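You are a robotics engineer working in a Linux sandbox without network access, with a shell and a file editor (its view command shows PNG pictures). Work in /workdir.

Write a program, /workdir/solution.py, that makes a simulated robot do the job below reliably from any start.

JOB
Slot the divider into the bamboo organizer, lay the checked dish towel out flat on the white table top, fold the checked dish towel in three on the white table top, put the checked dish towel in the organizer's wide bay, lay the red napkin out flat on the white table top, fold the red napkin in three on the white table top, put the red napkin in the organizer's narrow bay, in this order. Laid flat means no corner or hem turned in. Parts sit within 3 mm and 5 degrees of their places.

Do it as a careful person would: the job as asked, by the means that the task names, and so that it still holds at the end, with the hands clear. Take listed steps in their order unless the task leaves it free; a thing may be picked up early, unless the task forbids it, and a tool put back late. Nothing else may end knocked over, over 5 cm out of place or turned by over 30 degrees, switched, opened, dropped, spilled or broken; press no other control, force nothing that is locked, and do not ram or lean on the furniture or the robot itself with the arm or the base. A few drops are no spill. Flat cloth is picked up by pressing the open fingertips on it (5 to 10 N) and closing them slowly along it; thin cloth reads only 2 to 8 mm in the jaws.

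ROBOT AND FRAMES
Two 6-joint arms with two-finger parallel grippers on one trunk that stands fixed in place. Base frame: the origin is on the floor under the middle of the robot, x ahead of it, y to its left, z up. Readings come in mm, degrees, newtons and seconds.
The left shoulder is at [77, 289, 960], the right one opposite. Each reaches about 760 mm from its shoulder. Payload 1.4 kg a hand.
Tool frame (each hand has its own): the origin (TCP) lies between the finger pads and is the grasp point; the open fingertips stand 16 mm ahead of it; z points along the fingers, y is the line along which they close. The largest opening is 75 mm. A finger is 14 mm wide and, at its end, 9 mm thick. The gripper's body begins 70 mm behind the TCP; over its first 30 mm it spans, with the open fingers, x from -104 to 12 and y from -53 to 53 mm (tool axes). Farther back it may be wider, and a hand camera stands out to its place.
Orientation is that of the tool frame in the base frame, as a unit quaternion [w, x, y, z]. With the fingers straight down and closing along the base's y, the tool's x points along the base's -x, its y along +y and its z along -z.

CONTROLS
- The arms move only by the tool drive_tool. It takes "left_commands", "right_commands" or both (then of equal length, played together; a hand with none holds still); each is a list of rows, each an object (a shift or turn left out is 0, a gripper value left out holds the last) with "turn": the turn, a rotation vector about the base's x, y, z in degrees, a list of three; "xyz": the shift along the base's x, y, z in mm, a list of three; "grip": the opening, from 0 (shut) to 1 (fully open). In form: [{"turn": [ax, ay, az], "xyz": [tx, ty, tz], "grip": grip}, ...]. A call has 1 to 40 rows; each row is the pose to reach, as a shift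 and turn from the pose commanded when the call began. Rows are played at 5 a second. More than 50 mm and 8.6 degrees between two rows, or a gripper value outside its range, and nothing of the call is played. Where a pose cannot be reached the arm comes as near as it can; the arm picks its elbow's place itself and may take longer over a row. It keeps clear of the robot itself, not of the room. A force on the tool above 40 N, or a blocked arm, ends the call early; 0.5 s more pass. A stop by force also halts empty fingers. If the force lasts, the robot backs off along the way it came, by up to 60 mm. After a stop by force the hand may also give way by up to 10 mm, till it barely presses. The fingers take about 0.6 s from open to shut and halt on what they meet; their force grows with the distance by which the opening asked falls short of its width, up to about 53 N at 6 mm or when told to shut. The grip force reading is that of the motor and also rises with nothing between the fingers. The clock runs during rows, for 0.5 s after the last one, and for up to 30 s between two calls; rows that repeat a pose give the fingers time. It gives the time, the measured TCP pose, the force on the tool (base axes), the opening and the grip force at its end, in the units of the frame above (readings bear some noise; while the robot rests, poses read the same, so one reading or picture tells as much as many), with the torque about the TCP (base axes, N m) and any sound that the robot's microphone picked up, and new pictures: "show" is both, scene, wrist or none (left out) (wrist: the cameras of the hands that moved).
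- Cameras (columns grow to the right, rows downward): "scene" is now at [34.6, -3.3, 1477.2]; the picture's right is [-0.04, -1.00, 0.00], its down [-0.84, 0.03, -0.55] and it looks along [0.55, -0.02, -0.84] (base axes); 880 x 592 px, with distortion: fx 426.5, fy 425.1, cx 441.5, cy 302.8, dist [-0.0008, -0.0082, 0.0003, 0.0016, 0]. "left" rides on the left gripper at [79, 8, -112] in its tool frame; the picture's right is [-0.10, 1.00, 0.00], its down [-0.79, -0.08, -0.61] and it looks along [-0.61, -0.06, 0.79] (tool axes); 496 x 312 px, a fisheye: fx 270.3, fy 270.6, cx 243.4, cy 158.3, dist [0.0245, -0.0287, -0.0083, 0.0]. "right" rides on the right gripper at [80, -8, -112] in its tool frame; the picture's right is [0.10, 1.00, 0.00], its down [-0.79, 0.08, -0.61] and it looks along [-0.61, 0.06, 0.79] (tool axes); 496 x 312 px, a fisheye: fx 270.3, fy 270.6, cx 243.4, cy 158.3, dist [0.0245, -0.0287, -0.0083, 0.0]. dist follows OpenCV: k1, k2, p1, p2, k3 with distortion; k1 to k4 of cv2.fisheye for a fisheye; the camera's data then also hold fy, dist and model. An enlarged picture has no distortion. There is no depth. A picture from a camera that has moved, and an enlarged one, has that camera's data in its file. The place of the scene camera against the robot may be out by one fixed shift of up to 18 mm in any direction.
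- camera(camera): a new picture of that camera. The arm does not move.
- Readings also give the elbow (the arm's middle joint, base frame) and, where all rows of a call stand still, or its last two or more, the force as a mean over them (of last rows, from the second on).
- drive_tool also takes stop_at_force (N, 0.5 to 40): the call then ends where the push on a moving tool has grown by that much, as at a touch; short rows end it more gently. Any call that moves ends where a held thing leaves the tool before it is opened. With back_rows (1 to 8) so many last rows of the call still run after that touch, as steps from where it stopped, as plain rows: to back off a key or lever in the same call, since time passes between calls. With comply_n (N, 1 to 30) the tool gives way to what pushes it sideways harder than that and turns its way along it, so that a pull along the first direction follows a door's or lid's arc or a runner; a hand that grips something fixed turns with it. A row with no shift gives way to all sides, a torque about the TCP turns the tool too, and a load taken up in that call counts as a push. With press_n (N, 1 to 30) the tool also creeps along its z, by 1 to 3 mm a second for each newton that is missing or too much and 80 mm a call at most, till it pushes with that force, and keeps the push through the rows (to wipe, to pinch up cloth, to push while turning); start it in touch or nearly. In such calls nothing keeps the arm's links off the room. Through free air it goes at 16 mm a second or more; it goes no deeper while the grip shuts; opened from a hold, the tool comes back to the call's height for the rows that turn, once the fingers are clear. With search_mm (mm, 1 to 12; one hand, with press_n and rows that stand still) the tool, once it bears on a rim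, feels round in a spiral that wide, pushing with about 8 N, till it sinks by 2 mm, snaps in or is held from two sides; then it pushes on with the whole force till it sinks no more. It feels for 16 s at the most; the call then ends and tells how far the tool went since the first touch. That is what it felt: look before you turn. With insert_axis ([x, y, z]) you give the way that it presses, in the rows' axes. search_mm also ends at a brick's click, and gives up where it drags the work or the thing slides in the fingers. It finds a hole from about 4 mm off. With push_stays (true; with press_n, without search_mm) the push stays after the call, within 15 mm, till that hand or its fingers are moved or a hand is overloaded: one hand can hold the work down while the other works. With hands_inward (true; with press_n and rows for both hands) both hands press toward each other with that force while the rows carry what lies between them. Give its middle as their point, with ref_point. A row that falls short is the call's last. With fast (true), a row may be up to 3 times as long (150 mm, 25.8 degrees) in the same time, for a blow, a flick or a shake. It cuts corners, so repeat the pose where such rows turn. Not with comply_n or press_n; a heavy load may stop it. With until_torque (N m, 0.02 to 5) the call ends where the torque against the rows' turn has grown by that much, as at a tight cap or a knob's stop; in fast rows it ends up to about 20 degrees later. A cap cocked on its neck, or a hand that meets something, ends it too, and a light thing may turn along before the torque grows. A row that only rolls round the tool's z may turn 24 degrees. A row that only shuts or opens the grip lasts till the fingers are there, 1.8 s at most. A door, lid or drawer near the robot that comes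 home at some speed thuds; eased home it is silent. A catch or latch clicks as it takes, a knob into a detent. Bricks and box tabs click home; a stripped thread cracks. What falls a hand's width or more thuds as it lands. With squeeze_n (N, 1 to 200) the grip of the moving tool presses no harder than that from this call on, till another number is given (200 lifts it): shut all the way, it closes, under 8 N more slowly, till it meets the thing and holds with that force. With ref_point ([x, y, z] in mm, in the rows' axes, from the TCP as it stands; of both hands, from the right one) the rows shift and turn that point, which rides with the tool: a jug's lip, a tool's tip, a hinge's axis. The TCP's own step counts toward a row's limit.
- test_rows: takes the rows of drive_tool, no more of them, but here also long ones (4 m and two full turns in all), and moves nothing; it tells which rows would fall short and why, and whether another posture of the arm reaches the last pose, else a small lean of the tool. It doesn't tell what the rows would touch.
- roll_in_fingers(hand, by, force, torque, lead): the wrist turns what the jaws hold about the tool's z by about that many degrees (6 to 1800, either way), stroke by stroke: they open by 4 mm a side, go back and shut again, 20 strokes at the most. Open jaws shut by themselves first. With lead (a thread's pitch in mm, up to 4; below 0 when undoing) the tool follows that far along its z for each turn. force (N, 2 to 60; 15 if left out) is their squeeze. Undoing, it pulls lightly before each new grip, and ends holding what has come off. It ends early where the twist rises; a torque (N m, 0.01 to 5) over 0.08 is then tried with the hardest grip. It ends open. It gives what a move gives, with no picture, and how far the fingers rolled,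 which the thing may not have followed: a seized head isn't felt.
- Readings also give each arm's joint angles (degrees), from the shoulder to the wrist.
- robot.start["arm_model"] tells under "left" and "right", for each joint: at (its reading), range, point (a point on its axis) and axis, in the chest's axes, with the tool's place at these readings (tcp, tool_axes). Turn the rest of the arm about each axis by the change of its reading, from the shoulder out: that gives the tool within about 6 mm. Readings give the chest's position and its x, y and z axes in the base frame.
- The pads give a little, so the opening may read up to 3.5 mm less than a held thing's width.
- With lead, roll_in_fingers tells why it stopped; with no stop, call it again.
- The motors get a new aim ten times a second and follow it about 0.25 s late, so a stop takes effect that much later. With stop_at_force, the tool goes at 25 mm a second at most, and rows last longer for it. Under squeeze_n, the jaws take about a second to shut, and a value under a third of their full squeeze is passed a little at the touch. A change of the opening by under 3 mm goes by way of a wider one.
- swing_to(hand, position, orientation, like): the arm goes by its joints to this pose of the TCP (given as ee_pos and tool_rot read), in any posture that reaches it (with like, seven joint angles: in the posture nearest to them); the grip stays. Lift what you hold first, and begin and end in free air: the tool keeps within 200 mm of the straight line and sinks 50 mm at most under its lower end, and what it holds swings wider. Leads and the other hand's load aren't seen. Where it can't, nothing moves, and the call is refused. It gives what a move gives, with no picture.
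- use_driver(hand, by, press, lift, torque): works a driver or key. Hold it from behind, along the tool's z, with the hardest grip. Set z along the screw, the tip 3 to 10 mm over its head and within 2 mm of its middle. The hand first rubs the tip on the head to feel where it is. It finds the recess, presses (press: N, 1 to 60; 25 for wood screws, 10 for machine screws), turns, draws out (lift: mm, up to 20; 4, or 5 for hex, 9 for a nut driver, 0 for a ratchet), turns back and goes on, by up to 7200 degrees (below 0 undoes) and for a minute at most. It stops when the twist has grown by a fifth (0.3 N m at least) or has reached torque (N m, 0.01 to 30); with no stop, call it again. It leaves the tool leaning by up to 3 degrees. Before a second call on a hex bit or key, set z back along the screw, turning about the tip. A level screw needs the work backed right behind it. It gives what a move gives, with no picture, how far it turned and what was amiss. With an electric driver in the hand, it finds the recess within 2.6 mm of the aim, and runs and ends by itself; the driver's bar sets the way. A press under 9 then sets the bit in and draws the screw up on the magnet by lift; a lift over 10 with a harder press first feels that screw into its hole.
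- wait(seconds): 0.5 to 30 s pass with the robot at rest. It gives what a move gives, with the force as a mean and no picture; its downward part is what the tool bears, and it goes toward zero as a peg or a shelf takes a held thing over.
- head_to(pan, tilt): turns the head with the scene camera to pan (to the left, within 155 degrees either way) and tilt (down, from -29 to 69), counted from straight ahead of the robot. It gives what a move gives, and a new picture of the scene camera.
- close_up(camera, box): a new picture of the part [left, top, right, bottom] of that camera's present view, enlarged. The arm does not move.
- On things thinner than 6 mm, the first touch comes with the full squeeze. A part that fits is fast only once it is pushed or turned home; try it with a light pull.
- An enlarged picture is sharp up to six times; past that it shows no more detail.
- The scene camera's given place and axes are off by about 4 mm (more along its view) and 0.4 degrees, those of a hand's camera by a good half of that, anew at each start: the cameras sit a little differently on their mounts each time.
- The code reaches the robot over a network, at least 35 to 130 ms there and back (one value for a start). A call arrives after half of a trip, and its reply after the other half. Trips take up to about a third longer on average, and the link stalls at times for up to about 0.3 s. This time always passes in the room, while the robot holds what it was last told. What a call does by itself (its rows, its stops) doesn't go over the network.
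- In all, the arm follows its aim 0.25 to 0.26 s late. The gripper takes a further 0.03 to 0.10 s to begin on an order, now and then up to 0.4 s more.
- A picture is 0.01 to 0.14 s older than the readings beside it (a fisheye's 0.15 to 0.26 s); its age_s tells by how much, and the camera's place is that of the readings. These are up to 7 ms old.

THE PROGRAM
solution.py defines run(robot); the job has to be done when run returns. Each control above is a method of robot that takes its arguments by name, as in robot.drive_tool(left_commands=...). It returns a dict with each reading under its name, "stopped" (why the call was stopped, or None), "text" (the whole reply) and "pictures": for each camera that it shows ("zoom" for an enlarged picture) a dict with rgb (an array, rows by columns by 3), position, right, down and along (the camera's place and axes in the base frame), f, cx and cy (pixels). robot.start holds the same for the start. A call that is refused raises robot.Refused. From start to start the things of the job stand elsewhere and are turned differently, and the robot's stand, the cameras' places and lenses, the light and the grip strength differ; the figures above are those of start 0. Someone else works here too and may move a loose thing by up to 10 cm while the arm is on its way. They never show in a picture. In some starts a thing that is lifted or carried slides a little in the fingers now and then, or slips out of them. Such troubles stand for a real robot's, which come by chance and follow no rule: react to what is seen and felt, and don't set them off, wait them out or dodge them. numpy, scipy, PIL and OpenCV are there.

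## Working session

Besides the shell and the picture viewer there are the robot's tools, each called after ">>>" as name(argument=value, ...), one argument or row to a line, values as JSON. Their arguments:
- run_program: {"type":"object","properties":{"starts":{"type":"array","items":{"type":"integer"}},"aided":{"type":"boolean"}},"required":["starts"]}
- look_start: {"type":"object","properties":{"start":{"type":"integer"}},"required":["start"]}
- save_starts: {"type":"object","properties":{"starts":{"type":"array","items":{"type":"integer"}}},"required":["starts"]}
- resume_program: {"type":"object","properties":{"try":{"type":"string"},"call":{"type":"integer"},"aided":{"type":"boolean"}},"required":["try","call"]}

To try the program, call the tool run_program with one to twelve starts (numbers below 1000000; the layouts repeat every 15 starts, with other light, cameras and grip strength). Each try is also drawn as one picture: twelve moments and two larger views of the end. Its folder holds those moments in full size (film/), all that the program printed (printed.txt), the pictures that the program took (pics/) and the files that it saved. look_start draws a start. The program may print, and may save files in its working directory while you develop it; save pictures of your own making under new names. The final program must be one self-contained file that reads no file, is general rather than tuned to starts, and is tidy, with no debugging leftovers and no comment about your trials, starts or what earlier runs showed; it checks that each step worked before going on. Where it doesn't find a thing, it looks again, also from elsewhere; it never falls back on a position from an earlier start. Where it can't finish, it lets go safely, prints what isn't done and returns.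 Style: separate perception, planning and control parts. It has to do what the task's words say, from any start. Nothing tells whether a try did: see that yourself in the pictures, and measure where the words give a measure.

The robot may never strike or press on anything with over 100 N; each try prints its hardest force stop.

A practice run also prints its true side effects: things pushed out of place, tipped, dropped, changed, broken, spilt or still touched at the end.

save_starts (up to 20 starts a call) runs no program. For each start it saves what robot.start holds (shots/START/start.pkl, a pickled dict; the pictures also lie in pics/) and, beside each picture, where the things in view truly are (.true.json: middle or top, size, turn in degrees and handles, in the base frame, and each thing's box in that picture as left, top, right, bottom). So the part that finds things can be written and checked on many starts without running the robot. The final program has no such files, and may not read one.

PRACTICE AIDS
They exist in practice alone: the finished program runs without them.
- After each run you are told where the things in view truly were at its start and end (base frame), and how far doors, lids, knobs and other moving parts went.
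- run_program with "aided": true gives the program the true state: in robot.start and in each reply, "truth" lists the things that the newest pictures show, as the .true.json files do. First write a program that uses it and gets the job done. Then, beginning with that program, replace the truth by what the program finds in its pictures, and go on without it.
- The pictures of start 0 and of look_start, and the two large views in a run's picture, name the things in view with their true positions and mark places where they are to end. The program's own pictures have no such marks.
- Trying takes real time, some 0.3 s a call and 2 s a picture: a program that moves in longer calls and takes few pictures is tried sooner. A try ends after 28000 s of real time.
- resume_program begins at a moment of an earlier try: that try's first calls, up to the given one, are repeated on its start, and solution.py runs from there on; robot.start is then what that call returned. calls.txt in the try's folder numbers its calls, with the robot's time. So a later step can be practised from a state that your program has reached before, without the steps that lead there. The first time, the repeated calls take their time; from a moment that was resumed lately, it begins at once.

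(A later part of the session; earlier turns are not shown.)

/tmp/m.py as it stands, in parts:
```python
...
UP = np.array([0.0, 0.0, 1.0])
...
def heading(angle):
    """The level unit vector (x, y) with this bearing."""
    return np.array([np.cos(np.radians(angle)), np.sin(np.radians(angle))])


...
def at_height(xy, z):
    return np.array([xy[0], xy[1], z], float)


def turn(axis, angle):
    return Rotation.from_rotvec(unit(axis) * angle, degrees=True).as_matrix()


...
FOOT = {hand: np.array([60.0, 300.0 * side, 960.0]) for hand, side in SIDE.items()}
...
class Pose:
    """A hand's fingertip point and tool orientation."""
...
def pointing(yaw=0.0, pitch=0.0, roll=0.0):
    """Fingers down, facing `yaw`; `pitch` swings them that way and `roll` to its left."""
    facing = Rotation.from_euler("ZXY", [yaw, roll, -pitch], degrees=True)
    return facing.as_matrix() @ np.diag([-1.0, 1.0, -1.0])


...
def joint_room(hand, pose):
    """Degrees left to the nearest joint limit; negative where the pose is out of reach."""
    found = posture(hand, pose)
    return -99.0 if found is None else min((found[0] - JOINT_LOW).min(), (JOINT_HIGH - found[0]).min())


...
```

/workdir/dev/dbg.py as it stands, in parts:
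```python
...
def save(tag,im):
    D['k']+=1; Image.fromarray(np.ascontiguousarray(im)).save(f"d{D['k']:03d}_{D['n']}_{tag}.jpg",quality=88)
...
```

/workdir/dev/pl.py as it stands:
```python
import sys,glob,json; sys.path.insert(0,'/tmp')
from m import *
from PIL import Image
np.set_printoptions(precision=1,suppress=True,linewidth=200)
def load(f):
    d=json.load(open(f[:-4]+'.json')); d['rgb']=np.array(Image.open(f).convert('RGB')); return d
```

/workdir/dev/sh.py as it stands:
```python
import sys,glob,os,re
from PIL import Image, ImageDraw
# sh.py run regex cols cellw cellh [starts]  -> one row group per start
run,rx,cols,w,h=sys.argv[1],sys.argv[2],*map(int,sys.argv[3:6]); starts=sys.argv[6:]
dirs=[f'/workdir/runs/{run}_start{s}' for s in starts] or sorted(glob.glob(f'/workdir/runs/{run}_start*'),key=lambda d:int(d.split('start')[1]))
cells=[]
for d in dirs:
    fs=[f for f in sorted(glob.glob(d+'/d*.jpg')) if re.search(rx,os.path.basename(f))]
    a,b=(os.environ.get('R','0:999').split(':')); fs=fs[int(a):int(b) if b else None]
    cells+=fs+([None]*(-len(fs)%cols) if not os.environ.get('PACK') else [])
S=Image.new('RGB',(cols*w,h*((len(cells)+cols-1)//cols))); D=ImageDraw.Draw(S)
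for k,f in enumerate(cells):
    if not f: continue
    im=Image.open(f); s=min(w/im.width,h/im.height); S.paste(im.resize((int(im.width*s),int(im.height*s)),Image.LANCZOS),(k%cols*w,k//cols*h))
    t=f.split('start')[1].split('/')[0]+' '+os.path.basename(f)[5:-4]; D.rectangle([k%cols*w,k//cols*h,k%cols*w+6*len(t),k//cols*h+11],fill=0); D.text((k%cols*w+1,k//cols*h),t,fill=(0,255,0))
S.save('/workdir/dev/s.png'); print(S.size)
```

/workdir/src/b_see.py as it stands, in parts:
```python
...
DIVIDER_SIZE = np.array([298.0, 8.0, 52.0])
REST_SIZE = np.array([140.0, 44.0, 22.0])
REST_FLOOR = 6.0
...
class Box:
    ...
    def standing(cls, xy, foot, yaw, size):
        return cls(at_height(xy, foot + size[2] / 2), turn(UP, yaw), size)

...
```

```bash
cd /workdir && for s in 202 404 707 808 1212 909; do echo == $s; grep -v '^\s' runs/029_start$s/log.txt | cut -c1-260| sed -n 3,12p; done; for s in 101 303 505 606 1010; do echo == $s; grep -v '^\s' runs/029_start$s/log.txt | cut -c1-260| sed -n 3,19p; done
```

```text
== 202
[28 t=38] hand fit [-1.2  4.1 -7.4] 132.83
[28 t=38] SETBACK the divider is no longer where it was seen
[28 t=38] Traceback (most recent call last):
<run_path>.Setback: the divider is no longer where it was seen

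[28 t=38] end real 55.58
== 404
[28 t=40] hand fit [ 1.1  1.1 -7.3] 155.26
[32 t=51] closed ([660.0, -42.0, 777.0], -89.0, 30, [752.0, 801.0]) ([670.0, -42.0, 758.0], -89.0, 21, [740.0, 776.0]) ([485.0, -322.0, 762.0], 0.0, 0, [740.0, 785.0]) [0.8 0.8 1.4] 15.2
[34 t=54] lifted ([650.0, -44.0, 862.0], -89.0, 31, [838.0, 887.0]) ([661.0, -44.0, 844.0], -89.0, 22, [825.0, 862.0]) ([485.0, -322.0, 762.0], 0.0, 0, [740.0, 785.0]) [ 1.5  0.1 -2.1] 15.2
[34 t=54] SETBACK the divider is not in the hand
[34 t=54] Traceback (most recent call last):
<run_path>.Setback: the divider is not in the hand

[34 t=54] end real 66.12
== 707
[29 t=40] hand fit [ -2.9   0.5 -10.2] 74.66
[29 t=40] SETBACK the divider is no longer where it was seen
[29 t=40] Traceback (most recent call last):
<run_path>.Setback: the divider is no longer where it was seen

[29 t=40] end real 51.79
== 808
[28 t=40] hand fit [2.4 2.2 7. ] 216.43
[32 t=46] closed ([753.0, 26.0, 751.0], -63.0, 105, [740.0, 761.0]) ([774.0, 37.0, 758.0], -63.0, 115, [733.0, 783.0]) ([485.0, -322.0, 762.0], 0.0, 0, [740.0, 785.0]) [-2.  -1.1 -0.7] 0.0
[34 t=49] lifted ([753.0, 26.0, 751.0], -63.0, 105, [740.0, 761.0]) ([774.0, 37.0, 758.0], -63.0, 115, [733.0, 783.0]) ([485.0, -322.0, 762.0], 0.0, 0, [740.0, 785.0]) [4.7 3.4 0.3] 0.0
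[34 t=49] SETBACK the divider is not in the hand
[34 t=49] Traceback (most recent call last):
<run_path>.Setback: the divider is not in the hand

[34 t=49] end real 70.72
== 1212
[28 t=41] hand fit [-1.   0.6 -9.4] 179.8
[32 t=53] closed ([649.0, -4.0, 777.0], -93.0, 30, [752.0, 802.0]) ([659.0, -5.0, 758.0], -93.0, 20, [740.0, 776.0]) ([485.0, -322.0, 762.0], 0.0, 0, [740.0, 785.0]) [2.6 0.4 3.5] 14.9
[34 t=56] lifted ([624.0, -7.0, 858.0], -93.0, 24, [831.0, 885.0]) ([633.0, -7.0, 838.0], -93.0, 15, [821.0, 855.0]) ([485.0, -322.0, 762.0], 0.0, 0, [740.0, 785.0]) [ 7.8  3.5 -1.8] 14.9
[34 t=56] SETBACK the divider is not in the hand
[34 t=56] Traceback (most recent call last):
<run_path>.Setback: the divider is not in the hand

[34 t=56] end real 76.32
== 909
[28 t=40] hand fit [-2.3  6.6  0.4] 48.5
[28 t=40] SETBACK the divider is no longer where it was seen
[28 t=40] Traceback (most recent call last):
<run_path>.Setback: the divider is no longer where it was seen

[28 t=40] end real 59.06
== 101
[29 t=42] hand fit [2.4 3.1 1.1] 257.46
[33 t=48] closed ([708.0, -64.0, 778.0], -88.0, 33, [754.0, 802.0]) ([720.0, -64.0, 760.0], -88.0, 29, [740.0, 780.0]) ([485.0, -322.0, 762.0], 0.0, 0, [740.0, 785.0]) [6.3 1.8 0.5] 7.1
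[35 t=51] lifted ([690.0, -66.0, 864.0], -88.0, 30, [838.0, 889.0]) ([703.0, -66.0, 751.0], -88.0, 0, [740.0, 762.0]) ([485.0, -322.0, 762.0], 0.0, 0, [740.0, 785.0]) [-2.1 -0.4 -2.8] 7.1
[40 t=58] divider fit [-1.   1.8 -1.2] 320.13 meas [ 481.5 -343.9  847.7] -0.95 1.47 true [486.0, -347.0, 847.0] 179.0 [820.0, 873.0]
[44 t=61] divider fit [ 5.8 -0.8 -1.4] 329.24 meas [ 493.4 -344.9  831.5] -1.05 3.34 true [492.0, -348.0, 831.0] -180.0 [798.0, 865.0]
[46 t=63] over ([486.0, -347.0, 831.0], -179.0, 4, [794.0, 868.0]) ([703.0, -66.0, 751.0], -88.0, 0, [740.0, 762.0]) ([485.0, -322.0, 762.0], 0.0, 0, [740.0, 785.0]) [ 1.2  0.5 -2. ] 7.1
[48 t=66] near in ([486.0, -348.0, 813.0], -179.0, 6, [770.0, 855.0]) ([703.0, -66.0, 751.0], -88.0, 0, [740.0, 762.0]) ([483.0, -322.0, 762.0], 0.0, 0, [740.0, 785.0]) [ 4.5 -0.4 -1.1] 7.1
[50 t=69] far in ([487.0, -347.0, 791.0], -178.0, 8, [744.0, 837.0]) ([703.0, -66.0, 751.0], -88.0, 0, [740.0, 762.0]) ([481.0, -322.0, 762.0], 0.0, 0, [740.0, 785.0]) [-7.7  0.2 26.9] 7.2
[52 t=71] pressed ([487.0, -348.0, 791.0], -178.0, 8, [744.0, 838.0]) ([703.0, -66.0, 751.0], -88.0, 0, [740.0, 762.0]) ([481.0, -322.0, 762.0], 0.0, 0, [740.0, 785.0]) [ 0.  -0.8  6. ] 7.2
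[52 t=71] height [-0.4  1.  15.1] 0.38
[55 t=74] released ([487.0, -347.0, 791.0], -178.0, 8, [745.0, 838.0]) ([703.0, -66.0, 751.0], -88.0, 0, [740.0, 762.0]) ([481.0, -322.0, 762.0], 0.0, 0, [740.0, 785.0]) [ 0.9  0.6 -0.6] 30.4
[59 t=77] rest (array([702.1, -64.7, 751. ]), np.float64(-87.7002466568666)) ([703.0, -66.0, 751.0], -88.0)
[61 t=77] divider fit [ 4.6 -8.1  3.2] 297.23 meas [ 485.8 -353.4  773.2] 1.57 4.03 true [487.0, -347.0, 791.0] -178.0 [745.0, 838.0]
[61 t=77] keep state
[61 t=77] end real 106.03
== 303
[29 t=40] hand fit [-4.3  2.1 -8.2] 184.09
[33 t=47] closed ([639.0, 5.0, 777.0], -87.0, 27, [751.0, 803.0]) ([648.0, 5.0, 758.0], -87.0, 20, [740.0, 775.0]) ([485.0, -322.0, 762.0], 0.0, 0, [740.0, 785.0]) [-1.1  0.1  2.1] 7.4
[35 t=50] lifted ([620.0, -3.0, 860.0], -87.0, 23, [830.0, 889.0]) ([630.0, -2.0, 751.0], -88.0, 0, [740.0, 762.0]) ([485.0, -322.0, 762.0], 0.0, 0, [740.0, 785.0]) [-1.1 -0.8 -2.6] 7.4
[40 t=56] divider fit [-5.5  1.9  0.6] 277.79 meas [ 476.8 -343.4  850.4] 1.18 6.43 true [488.0, -343.0, 857.0] 180.0 [829.0, 885.0]
[44 t=59] divider fit [-2.6 -1.5 -0.2] 243.51 meas [ 485.3 -345.8  832.8] 0.2 6.45 true [499.0, -346.0, 839.0] 178.0 [808.0, 870.0]
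[46 t=61] over ([503.0, -347.0, 842.0], 177.0, 3, [808.0, 875.0]) ([630.0, -2.0, 751.0], -88.0, 0, [740.0, 762.0]) ([485.0, -322.0, 762.0], 0.0, 0, [740.0, 785.0]) [-2.7 -0.1 -0.7] 7.4
[48 t=63] near in ([496.0, -346.0, 817.0], 177.0, 2, [785.0, 849.0]) ([630.0, -2.0, 751.0], -88.0, 0, [740.0, 762.0]) ([485.0, -322.0, 762.0], 0.0, 0, [740.0, 785.0]) [ 3.3 -0.3 -0.5] 7.4
[50 t=66] far in ([505.0, -346.0, 796.0], 177.0, 7, [752.0, 840.0]) ([630.0, -2.0, 751.0], -88.0, 0, [740.0, 762.0]) ([485.0, -322.0, 762.0], 0.0, 0, [740.0, 785.0]) [-1.   0.7  3.9] 7.4
[52 t=68] pressed ([505.0, -346.0, 792.0], 177.0, 9, [744.0, 840.0]) ([630.0, -2.0, 751.0], -88.0, 0, [740.0, 762.0]) ([485.0, -322.0, 762.0], 0.0, 0, [740.0, 785.0]) [-2.7 -0.3  6.7] 7.4
[52 t=68] height [ 1.3 -0.1  3. ] 0.56
[55 t=70] released ([505.0, -346.0, 793.0], 177.0, 9, [745.0, 841.0]) ([630.0, -2.0, 751.0], -88.0, 0, [740.0, 762.0]) ([485.0, -322.0, 762.0], 0.0, 0, [740.0, 785.0]) [ 2.8 -0.7 -0.4] 30.2
[59 t=74] rest (array([633. ,  -4.4, 751. ]), np.float64(-88.01550584656665)) ([630.0, -2.0, 751.0], -88.0)
[61 t=74] divider fit [-0.7 -2.4 -0.9] 198.05 meas [ 484.1 -347.3  769.1] -0.07 4.98 true [505.0, -346.0, 793.0] 177.0 [745.0, 841.0]
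[61 t=74] keep state
[61 t=74] end real 117.73
== 505
[28 t=39] hand fit [-3.1  9.1 -2.2] 170.64
[32 t=50] closed ([619.0, 14.0, 775.0], -94.0, 14, [748.0, 802.0]) ([624.0, 13.0, 753.0], -94.0, 6, [740.0, 767.0]) ([485.0, -322.0, 762.0], 0.0, 0, [740.0, 785.0]) [-3.4 -1.  -0.9] 7.6
[34 t=53] lifted ([614.0, 15.0, 865.0], -94.0, 16, [834.0, 896.0]) ([618.0, 12.0, 751.0], -94.0, 0, [740.0, 762.0]) ([485.0, -322.0, 762.0], 0.0, 0, [740.0, 785.0]) [-1.8 -1.3 -1.3] 7.6
[39 t=59] divider fit [-9.8  2.  -3.6] 327.38 meas [ 471.6 -343.4  843.8] -0.36 1.77 true [475.0, -345.0, 845.0] -180.0 [818.0, 872.0]
[43 t=62] divider fit [ 0.2 -0.4 -0.4] 283.2 meas [ 487.5 -347.4  834.2] -0.67 4.54 true [489.0, -349.0, 836.0] 180.0 [804.0, 869.0]
[45 t=64] over ([488.0, -347.0, 835.0], -180.0, 3, [802.0, 867.0]) ([618.0, 12.0, 751.0], -94.0, 0, [740.0, 762.0]) ([485.0, -322.0, 762.0], 0.0, 0, [740.0, 785.0]) [ 1.8  1.  -1.7] 7.6
[47 t=66] near in ([483.0, -345.0, 815.0], -180.0, 4, [778.0, 852.0]) ([618.0, 12.0, 751.0], -94.0, 0, [740.0, 762.0]) ([485.0, -322.0, 762.0], 0.0, 0, [740.0, 785.0]) [ 2.9  0.7 -1.7] 7.6
[49 t=69] far in ([485.0, -346.0, 782.0], -180.0, 2, [751.0, 814.0]) ([618.0, 12.0, 751.0], -94.0, 0, [740.0, 762.0]) ([485.0, -322.0, 762.0], 0.0, 0, [740.0, 785.0]) [0.2 0.1 0.8] 7.6
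[52 t=72] pressed ([486.0, -346.0, 771.0], -180.0, 1, [745.0, 797.0]) ([618.0, 12.0, 751.0], -94.0, 0, [740.0, 762.0]) ([485.0, -323.0, 762.0], 0.0, 0, [740.0, 785.0]) [-1.   0.3  9.4] 7.6
[52 t=72] height [-1.5  0.8 -5.5] 0.08
[55 t=75] released ([486.0, -346.0, 771.0], -180.0, 0, [745.0, 797.0]) ([618.0, 12.0, 751.0], -94.0, 0, [740.0, 762.0]) ([485.0, -323.0, 762.0], 0.0, 0, [740.0, 785.0]) [ 0.1 -0.2 -1.3] 30.7
[59 t=78] rest (array([619.3,  11.9, 751. ]), np.float64(85.53815471967737)) ([618.0, 12.0, 751.0], -94.0)
[61 t=78] divider fit [-1.6 -5.  -8.4] 398.6 meas [ 483.3 -351.   761.6] 0.95 1.39 true [486.0, -346.0, 771.0] -180.0 [745.0, 797.0]
[61 t=78] keep state
[61 t=78] end real 115.73
== 606
[28 t=39] hand fit [-6.5  4.5 -5.2] 164.54
[32 t=45] closed ([604.0, 21.0, 774.0], -92.0, 16, [748.0, 801.0]) ([609.0, 21.0, 754.0], -92.0, 8, [740.0, 768.0]) ([485.0, -322.0, 762.0], 0.0, 0, [740.0, 785.0]) [-3.  -1.7  1. ] 7.3
[34 t=48] lifted ([592.0, 21.0, 858.0], -92.0, 15, [830.0, 887.0]) ([597.0, 17.0, 751.0], -92.0, 0, [740.0, 762.0]) ([485.0, -322.0, 762.0], 0.0, 0, [740.0, 785.0]) [ 1.6  1.1 -1.1] 7.3
[39 t=55] divider fit [-0.  -2.5 -0.9] 403.62 meas [ 483.9 -347.8  846.4] 0.7 0.4 true [480.0, -344.0, 852.0] -180.0 [826.0, 879.0]
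[43 t=58] divider fit [-1.6 -1.4 -1.4] 362.52 meas [ 485.9 -347.1  829.9] -0.07 5.07 true [482.0, -343.0, 837.0] 179.0 [801.0, 874.0]
[45 t=60] over ([485.0, -342.0, 842.0], 179.0, 4, [804.0, 879.0]) ([597.0, 17.0, 751.0], -92.0, 0, [740.0, 762.0]) ([485.0, -322.0, 762.0], 0.0, 0, [740.0, 785.0]) [-0.5 -0.1 -2.2] 7.3
[47 t=62] near in ([480.0, -340.0, 825.0], 179.0, 6, [785.0, 865.0]) ([597.0, 17.0, 751.0], -92.0, 0, [740.0, 762.0]) ([485.0, -322.0, 762.0], 0.0, 0, [740.0, 785.0]) [ 3.4 -0.4  4.3] 7.3
[49 t=65] far in ([485.0, -342.0, 791.0], 179.0, 8, [744.0, 837.0]) ([597.0, 17.0, 751.0], -92.0, 0, [740.0, 762.0]) ([485.0, -322.0, 762.0], 0.0, 0, [740.0, 785.0]) [-4.2 -0.7 24.2] 7.3
[51 t=67] pressed ([485.0, -342.0, 791.0], 179.0, 8, [745.0, 837.0]) ([597.0, 17.0, 751.0], -92.0, 0, [740.0, 762.0]) ([485.0, -322.0, 762.0], 0.0, 0, [740.0, 785.0]) [ 0.8 -1.   5.8] 7.3
[51 t=67] height [ 6.3 -1.6 16.8] 2.2
[54 t=70] released ([485.0, -342.0, 791.0], 179.0, 8, [745.0, 837.0]) ([597.0, 17.0, 751.0], -92.0, 0, [740.0, 762.0]) ([485.0, -322.0, 762.0], 0.0, 0, [740.0, 785.0]) [ 1.9 -0.2 -1.3] 30.5
[58 t=73] rest (array([597.4,  17.5, 751. ]), np.float64(-91.63881987405189)) ([597.0, 17.0, 751.0], -92.0)
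[60 t=73] divider fit [ 8.4 -6.4 -0.3] 314.62 meas [ 493.5 -351.4  769.7] -0.32 -3.94 true [485.0, -342.0, 791.0] 179.0 [745.0, 837.0]
[60 t=73] keep state
[60 t=73] end real 117.83
== 1010
[29 t=42] hand fit [-0.6  5.3  1.3] 250.21
[33 t=48] closed ([626.0, 27.0, 777.0], -71.0, 28, [752.0, 802.0]) ([635.0, 30.0, 758.0], -71.0, 20, [740.0, 776.0]) ([485.0, -322.0, 762.0], 0.0, 0, [740.0, 785.0]) [4.4 1.2 1.2] 7.4
[35 t=51] lifted ([617.0, 24.0, 869.0], -71.0, 27, [843.0, 896.0]) ([632.0, 29.0, 751.0], -71.0, 0, [740.0, 762.0]) ([485.0, -322.0, 762.0], 0.0, 0, [740.0, 785.0]) [-5.8 -2.3 -1.3] 7.4
[40 t=58] divider fit [ 0.4 -1.3  0.4] 339.2 meas [ 484.2 -345.3  848.3] -0.8 2.67 true [486.0, -344.0, 854.0] 180.0 [828.0, 881.0]
[44 t=61] divider fit [ 3.6 -3.5  0.1] 326.4 meas [ 491.  -348.8  832.6] -0.59 2.78 true [488.0, -344.0, 839.0] 179.0 [808.0, 870.0]
[46 t=63] over ([483.0, -341.0, 836.0], 179.0, 4, [800.0, 871.0]) ([632.0, 29.0, 751.0], -71.0, 0, [740.0, 762.0]) ([485.0, -322.0, 762.0], 0.0, 0, [740.0, 785.0]) [ 0.3  0.1 -0.6] 7.4
[48 t=66] near in ([484.0, -340.0, 820.0], 179.0, 7, [777.0, 863.0]) ([632.0, 29.0, 751.0], -71.0, 0, [740.0, 762.0]) ([482.0, -322.0, 762.0], 0.0, 0, [740.0, 785.0]) [ 3.6 -0.7 -0.9] 7.4
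[50 t=69] far in ([484.0, -340.0, 791.0], 179.0, 8, [744.0, 838.0]) ([632.0, 29.0, 751.0], -71.0, 0, [740.0, 762.0]) ([477.0, -322.0, 762.0], 0.0, 0, [740.0, 785.0]) [-1.3 -0.9  8.9] 7.4
[52 t=70] pressed ([484.0, -340.0, 791.0], 179.0, 8, [744.0, 838.0]) ([632.0, 29.0, 751.0], -71.0, 0, [740.0, 762.0]) ([477.0, -322.0, 762.0], 0.0, 0, [740.0, 785.0]) [ 0.2 -0.4  8.8] 7.4
[52 t=70] height [-0.4  2.   6.5] -0.23
[55 t=73] released ([484.0, -340.0, 791.0], 179.0, 8, [745.0, 838.0]) ([632.0, 29.0, 751.0], -71.0, 0, [740.0, 762.0]) ([477.0, -322.0, 762.0], 0.0, 0, [740.0, 785.0]) [ 0.6 -0.3 -2.1] 30.5
[59 t=76] rest (array([636.9,  27.5, 751. ]), np.float64(-71.59897202498465)) ([632.0, 29.0, 751.0], -71.0)
[61 t=76] divider fit [-6.  -3.3  2. ] 462.97 meas [ 471.1 -348.2  772. ] -1.58 7.03 true [484.0, -340.0, 791.0] 179.0 [745.0, 838.0]
[61 t=76] keep state
[61 t=76] end real 109.96
```

```bash
cd /workdir && python3 - <<'E'
import glob
from PIL import Image
S=Image.new('RGB',(4*400,3*252))
for k,s in enumerate([101,202,303,404,505,606,707,808,909,1010,1111,1212]):
    f=sorted(glob.glob(f'runs/029_start{s}/pics/*right.png'))[-1]
    S.paste(Image.open(f).resize((400,252)),(k%4*400,k//4*252))
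S.save('dev/s1.png')
E
python3 dev/sh.py 029 'div' 3 500 400 101 303 606
```

```text
(1500, 1200)
```

View /workdir/dev/s1.png

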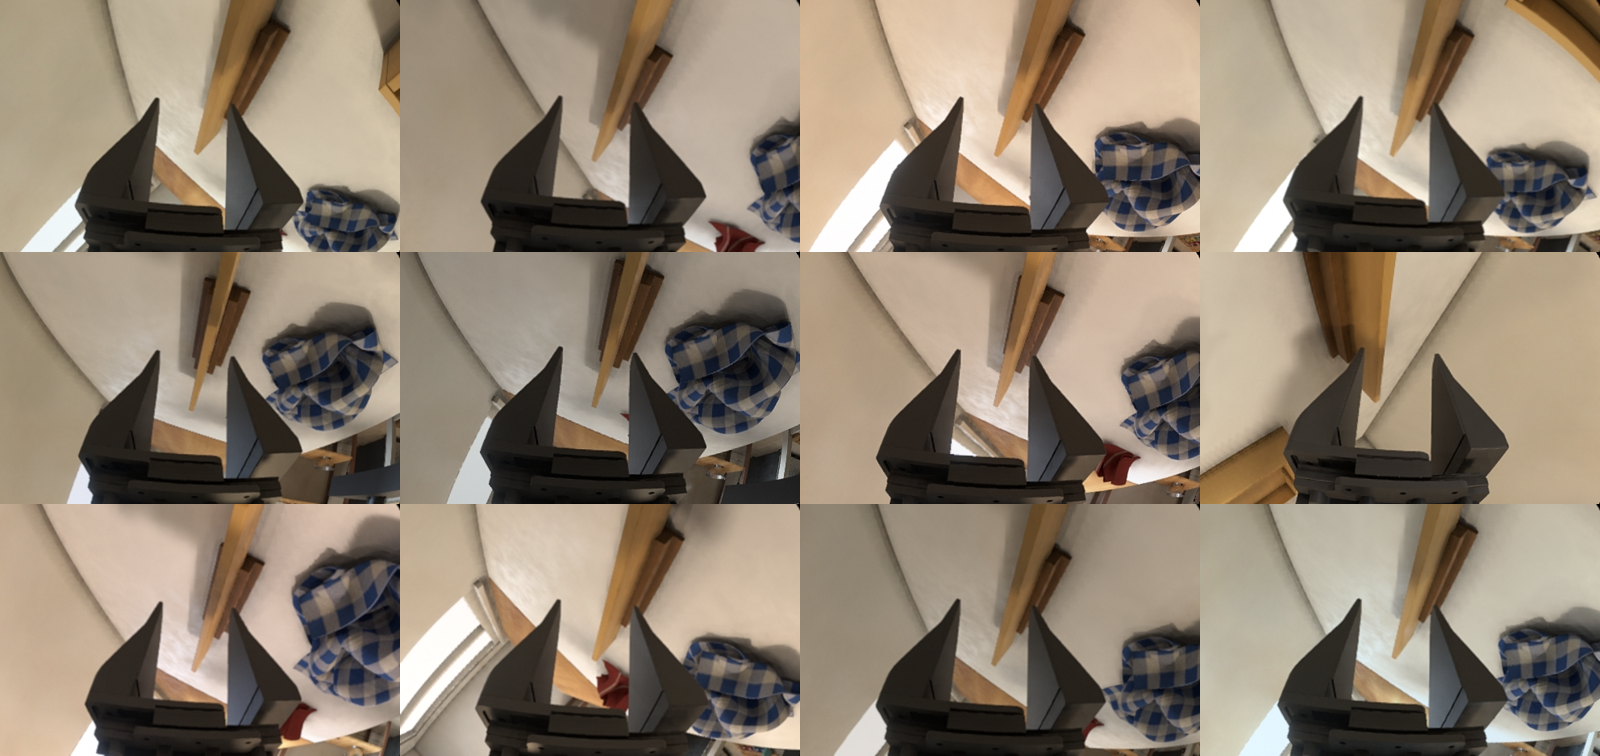

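View /workdir/dev/s.png

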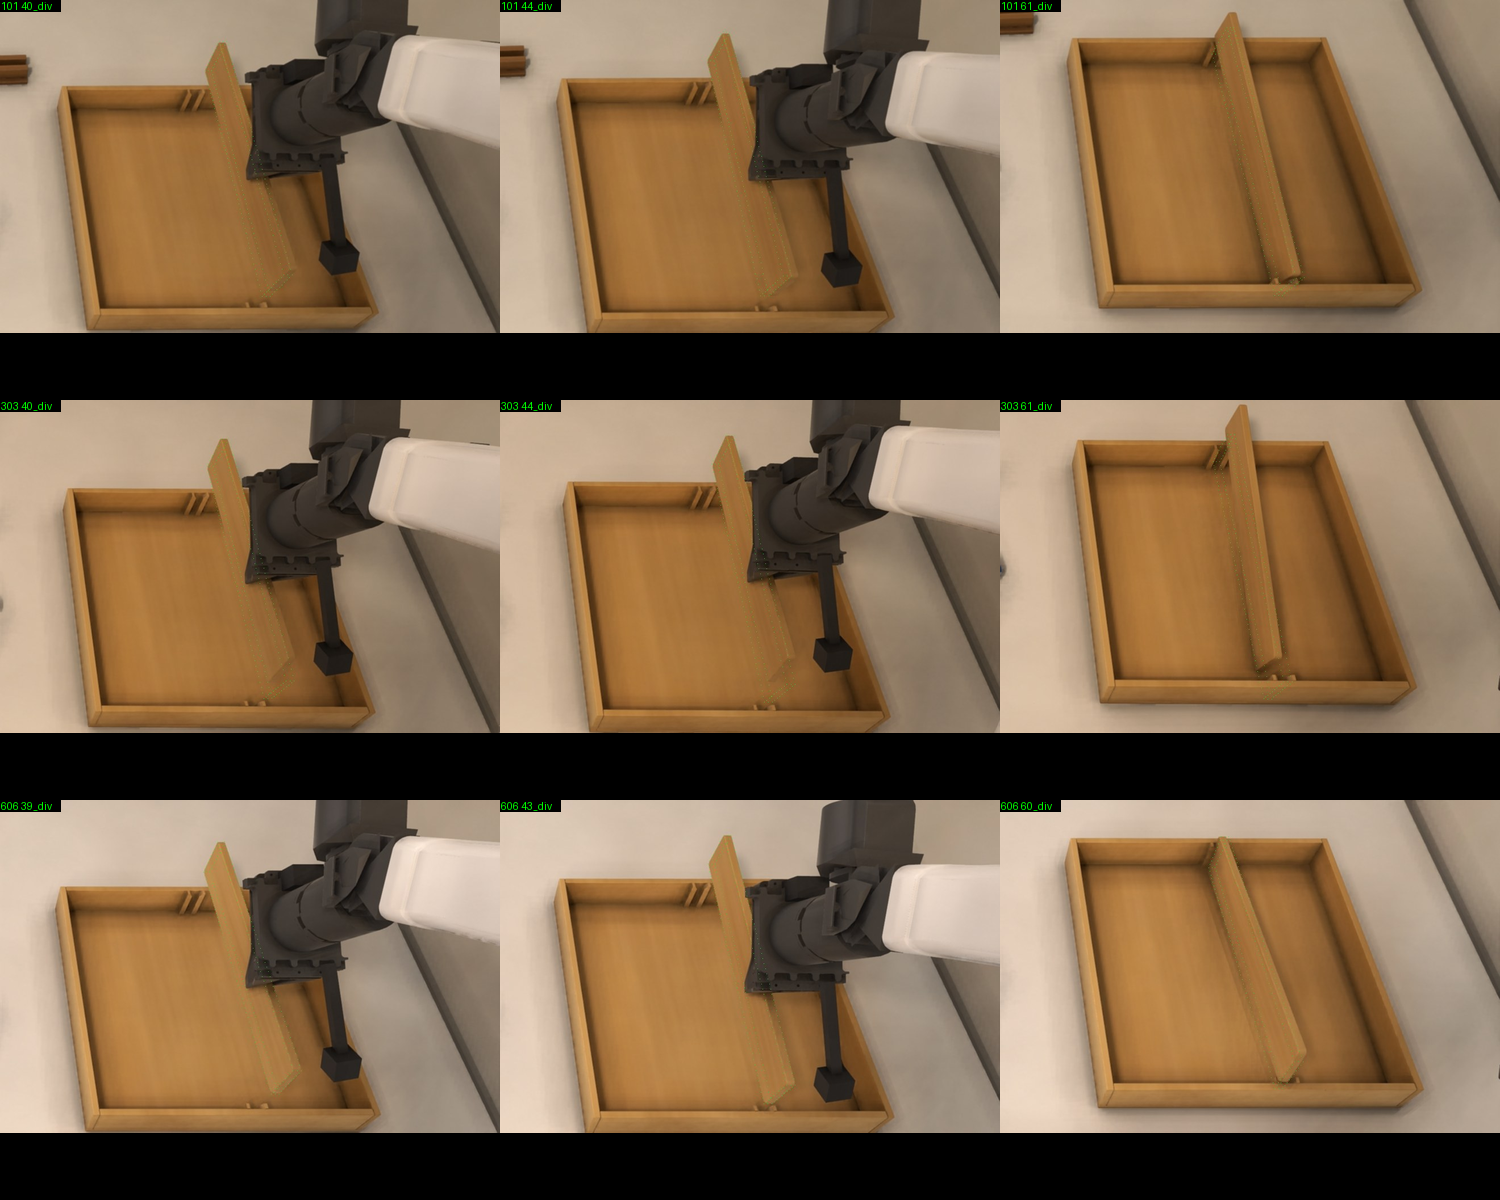

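```bash
cd /workdir && cat > dev/t22.py <<'E'
exec(open('/workdir/dev/pl.py').read())
def plan(divider,yaw,pitch,offset,push=0):
    along = at_height(heading(yaw), 0)
    away = np.cross(along, UP) * np.sign(np.cross(along, UP) @ (divider.centre - FOOT["right"]))
    axis, rot = np.cross(away, UP), pointing(yaw, pitch)
    top = divider.centre + UP * DIVIDER_SIZE[2] / 2 - along * offset
    hinge = top - away * REST_SIZE[1] / 2 - UP * (DIVIDER_SIZE[2] + REST_FLOOR)
    o=next((l for l in range(0,70,2) if joint_room("right", Pose(top - turn(axis,l) @ UP * 15, turn(axis,l) @ rot)) > 7), 99)
    s=next((l for l in range(0,70,2) if joint_room("right", Pose(hinge+away*push + turn(axis,l) @ (top - UP * 22 - hinge), turn(axis,l) @ rot)) > 7), 99)
    return o,s
for s in range(15):
    T={t['name']:t for t in json.load(open(f'/workdir/shots/{s}/pics/000_scene.true.json'))['things']}
    d=T.get('bamboo divider'); b=Box.standing(d['centre'][:2],746,d['yaw'],DIVIDER_SIZE)
    print(s,d['centre'][:2],d['yaw'],' | '.join(' '.join('%d/%d'%plan(b,d['yaw']+180,p,o) for p in (0,10,20,28)) for o in (0,30,60)))
E
python3 dev/t22.py
```

```text
0 [633.0, 25.0] -69.0 38/30 34/28 32/26 32/26 | 36/28 34/26 32/26 32/26 | 34/28 32/26 32/26 32/26
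1 [677.0, 41.0] -92.0 99/56 62/46 50/38 44/34 | 66/50 52/40 44/34 38/30 | 56/42 44/36 38/30 34/26
2 [674.0, 7.0] -107.0 99/99 99/52 50/40 40/32 | 99/58 54/42 40/32 30/24 | 60/46 42/34 32/26 24/20
3 [653.0, 1.0] -86.0 48/38 40/32 34/28 30/24 | 42/34 36/28 30/24 28/22 | 38/30 32/26 28/22 26/22
4 [625.0, 5.0] -87.0 42/34 34/28 28/22 24/20 | 36/30 30/24 24/20 22/18 | 32/26 26/22 22/18 18/16
5 [650.0, 34.0] -70.0 44/34 40/32 38/30 38/30 | 42/32 38/30 36/30 38/30 | 40/32 38/30 36/30 38/30
6 [610.0, 19.0] -91.0 44/36 34/28 26/22 22/18 | 36/30 28/24 22/18 18/14 | 30/26 24/20 18/14 14/12
7 [704.0, -12.0] -117.0 99/99 99/99 99/56 56/42 | 99/99 99/62 54/42 40/32 | 99/99 60/48 40/32 30/24
8 [615.0, 18.0] -88.0 42/34 34/28 26/22 22/18 | 36/30 28/24 24/18 20/16 | 32/26 24/20 20/16 16/14
9 [628.0, 69.0] -102.0 99/99 66/50 46/38 36/28 | 99/56 50/40 36/30 28/22 | 56/46 40/32 28/22 20/16
10 [620.0, 13.0] -94.0 48/38 36/30 28/22 22/18 | 40/32 30/24 24/18 18/14 | 34/28 26/20 18/16 14/12
11 [722.0, -64.0] -88.0 58/44 50/40 46/36 44/34 | 52/40 46/36 42/34 40/32 | 48/38 44/34 40/32 40/32
12 [657.0, -8.0] -93.0 54/42 42/34 34/28 30/24 | 46/36 36/30 30/24 26/22 | 40/32 32/26 26/22 22/18
13 [693.0, 1.0] -64.0 48/36 46/36 46/36 48/38 | 46/36 46/36 48/38 50/40 | 48/36 46/36 48/38 52/40
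14 [673.0, -45.0] -90.0 46/38 40/32 34/28 30/24 | 42/34 34/28 30/24 28/22 | 38/30 32/26 28/22 26/20
```

```bash
cd /workdir && cat runs/029_start808/log.txt | cut -c1-250 | head -12; tail -8 runs/029_start808/calls.txt | cut -c1-200; python3 - <<'E'
import glob
from PIL import Image
fs=sorted(glob.glob('/workdir/runs/029_start808/film/*.png'));print(fs)
S=Image.new('RGB',(1500,500))
for k,f in enumerate(fs[-6:-3]+fs[-3:]):
    im=Image.open(f); im.thumbnail((500,250)); S.paste(im,(k%3*500,k//3*250))
S.save('/workdir/dev/s1.png')
E
```

```text
[4 t=4] survey [-3.7  0.   0.7] -1 297.25
[21 t=28] cal right [ -0.1   0.3  -2.8   1.1   0.7   4.4 -15.2  -5.   -4.8  -2.7   0.9   0.6]
[28 t=40] hand fit [2.4 2.2 7. ] 216.43
[32 t=46] closed ([753.0, 26.0, 751.0], -63.0, 105, [740.0, 761.0]) ([774.0, 37.0, 758.0], -63.0, 115, [733.0, 783.0]) ([485.0, -322.0, 762.0], 0.0, 0, [740.0, 785.0]) [-2.  -1.1 -0.7] 0.0
[34 t=49] lifted ([753.0, 26.0, 751.0], -63.0, 105, [740.0, 761.0]) ([774.0, 37.0, 758.0], -63.0, 115, [733.0, 783.0]) ([485.0, -322.0, 762.0], 0.0, 0, [740.0, 785.0]) [4.7 3.4 0.3] 0.0
[34 t=49] SETBACK the divider is not in the hand
[34 t=49] Traceback (most recent call last):
  File "solution.py", line 1413, in run
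    try: f(robot)
         ~^^^^^^^
  File "solution.py", line 1430, in run
    S=Station(robot); A=S.arms; S.search(S.survey); calibrate(S,'right'); insert_divider(S,take_divider(S))
27 39.6 s wait
28 39.7 s camera
29 42.0 s drive_tool
30 43.0 s drive_tool
31 45.7 s drive_tool
32 45.8 s camera
33 48.9 s drive_tool
34 48.9 s camera
['/workdir/runs/029_start808/film/00_0s.png', '/workdir/runs/029_start808/film/01_4s.png', '/workdir/runs/029_start808/film/02_4s.png', '/workdir/runs/029_start808/film/03_10s.png', '/workdir/runs/029_start808/film/04_17s.png', '/workdir/runs/029_start808/film/05_25s.png', '/workdir/runs/029_start808/film/06_33s.png', '/workdir/runs/029_start808/film/07_33s.png', '/workdir/runs/029_start808/film/08_38s.png', '/workdir/runs/029_start808/film/09_46s.png', '/workdir/runs/029_start808/film/10_49s.png', '/workdir/runs/029_start808/film/11_49s.png']
```

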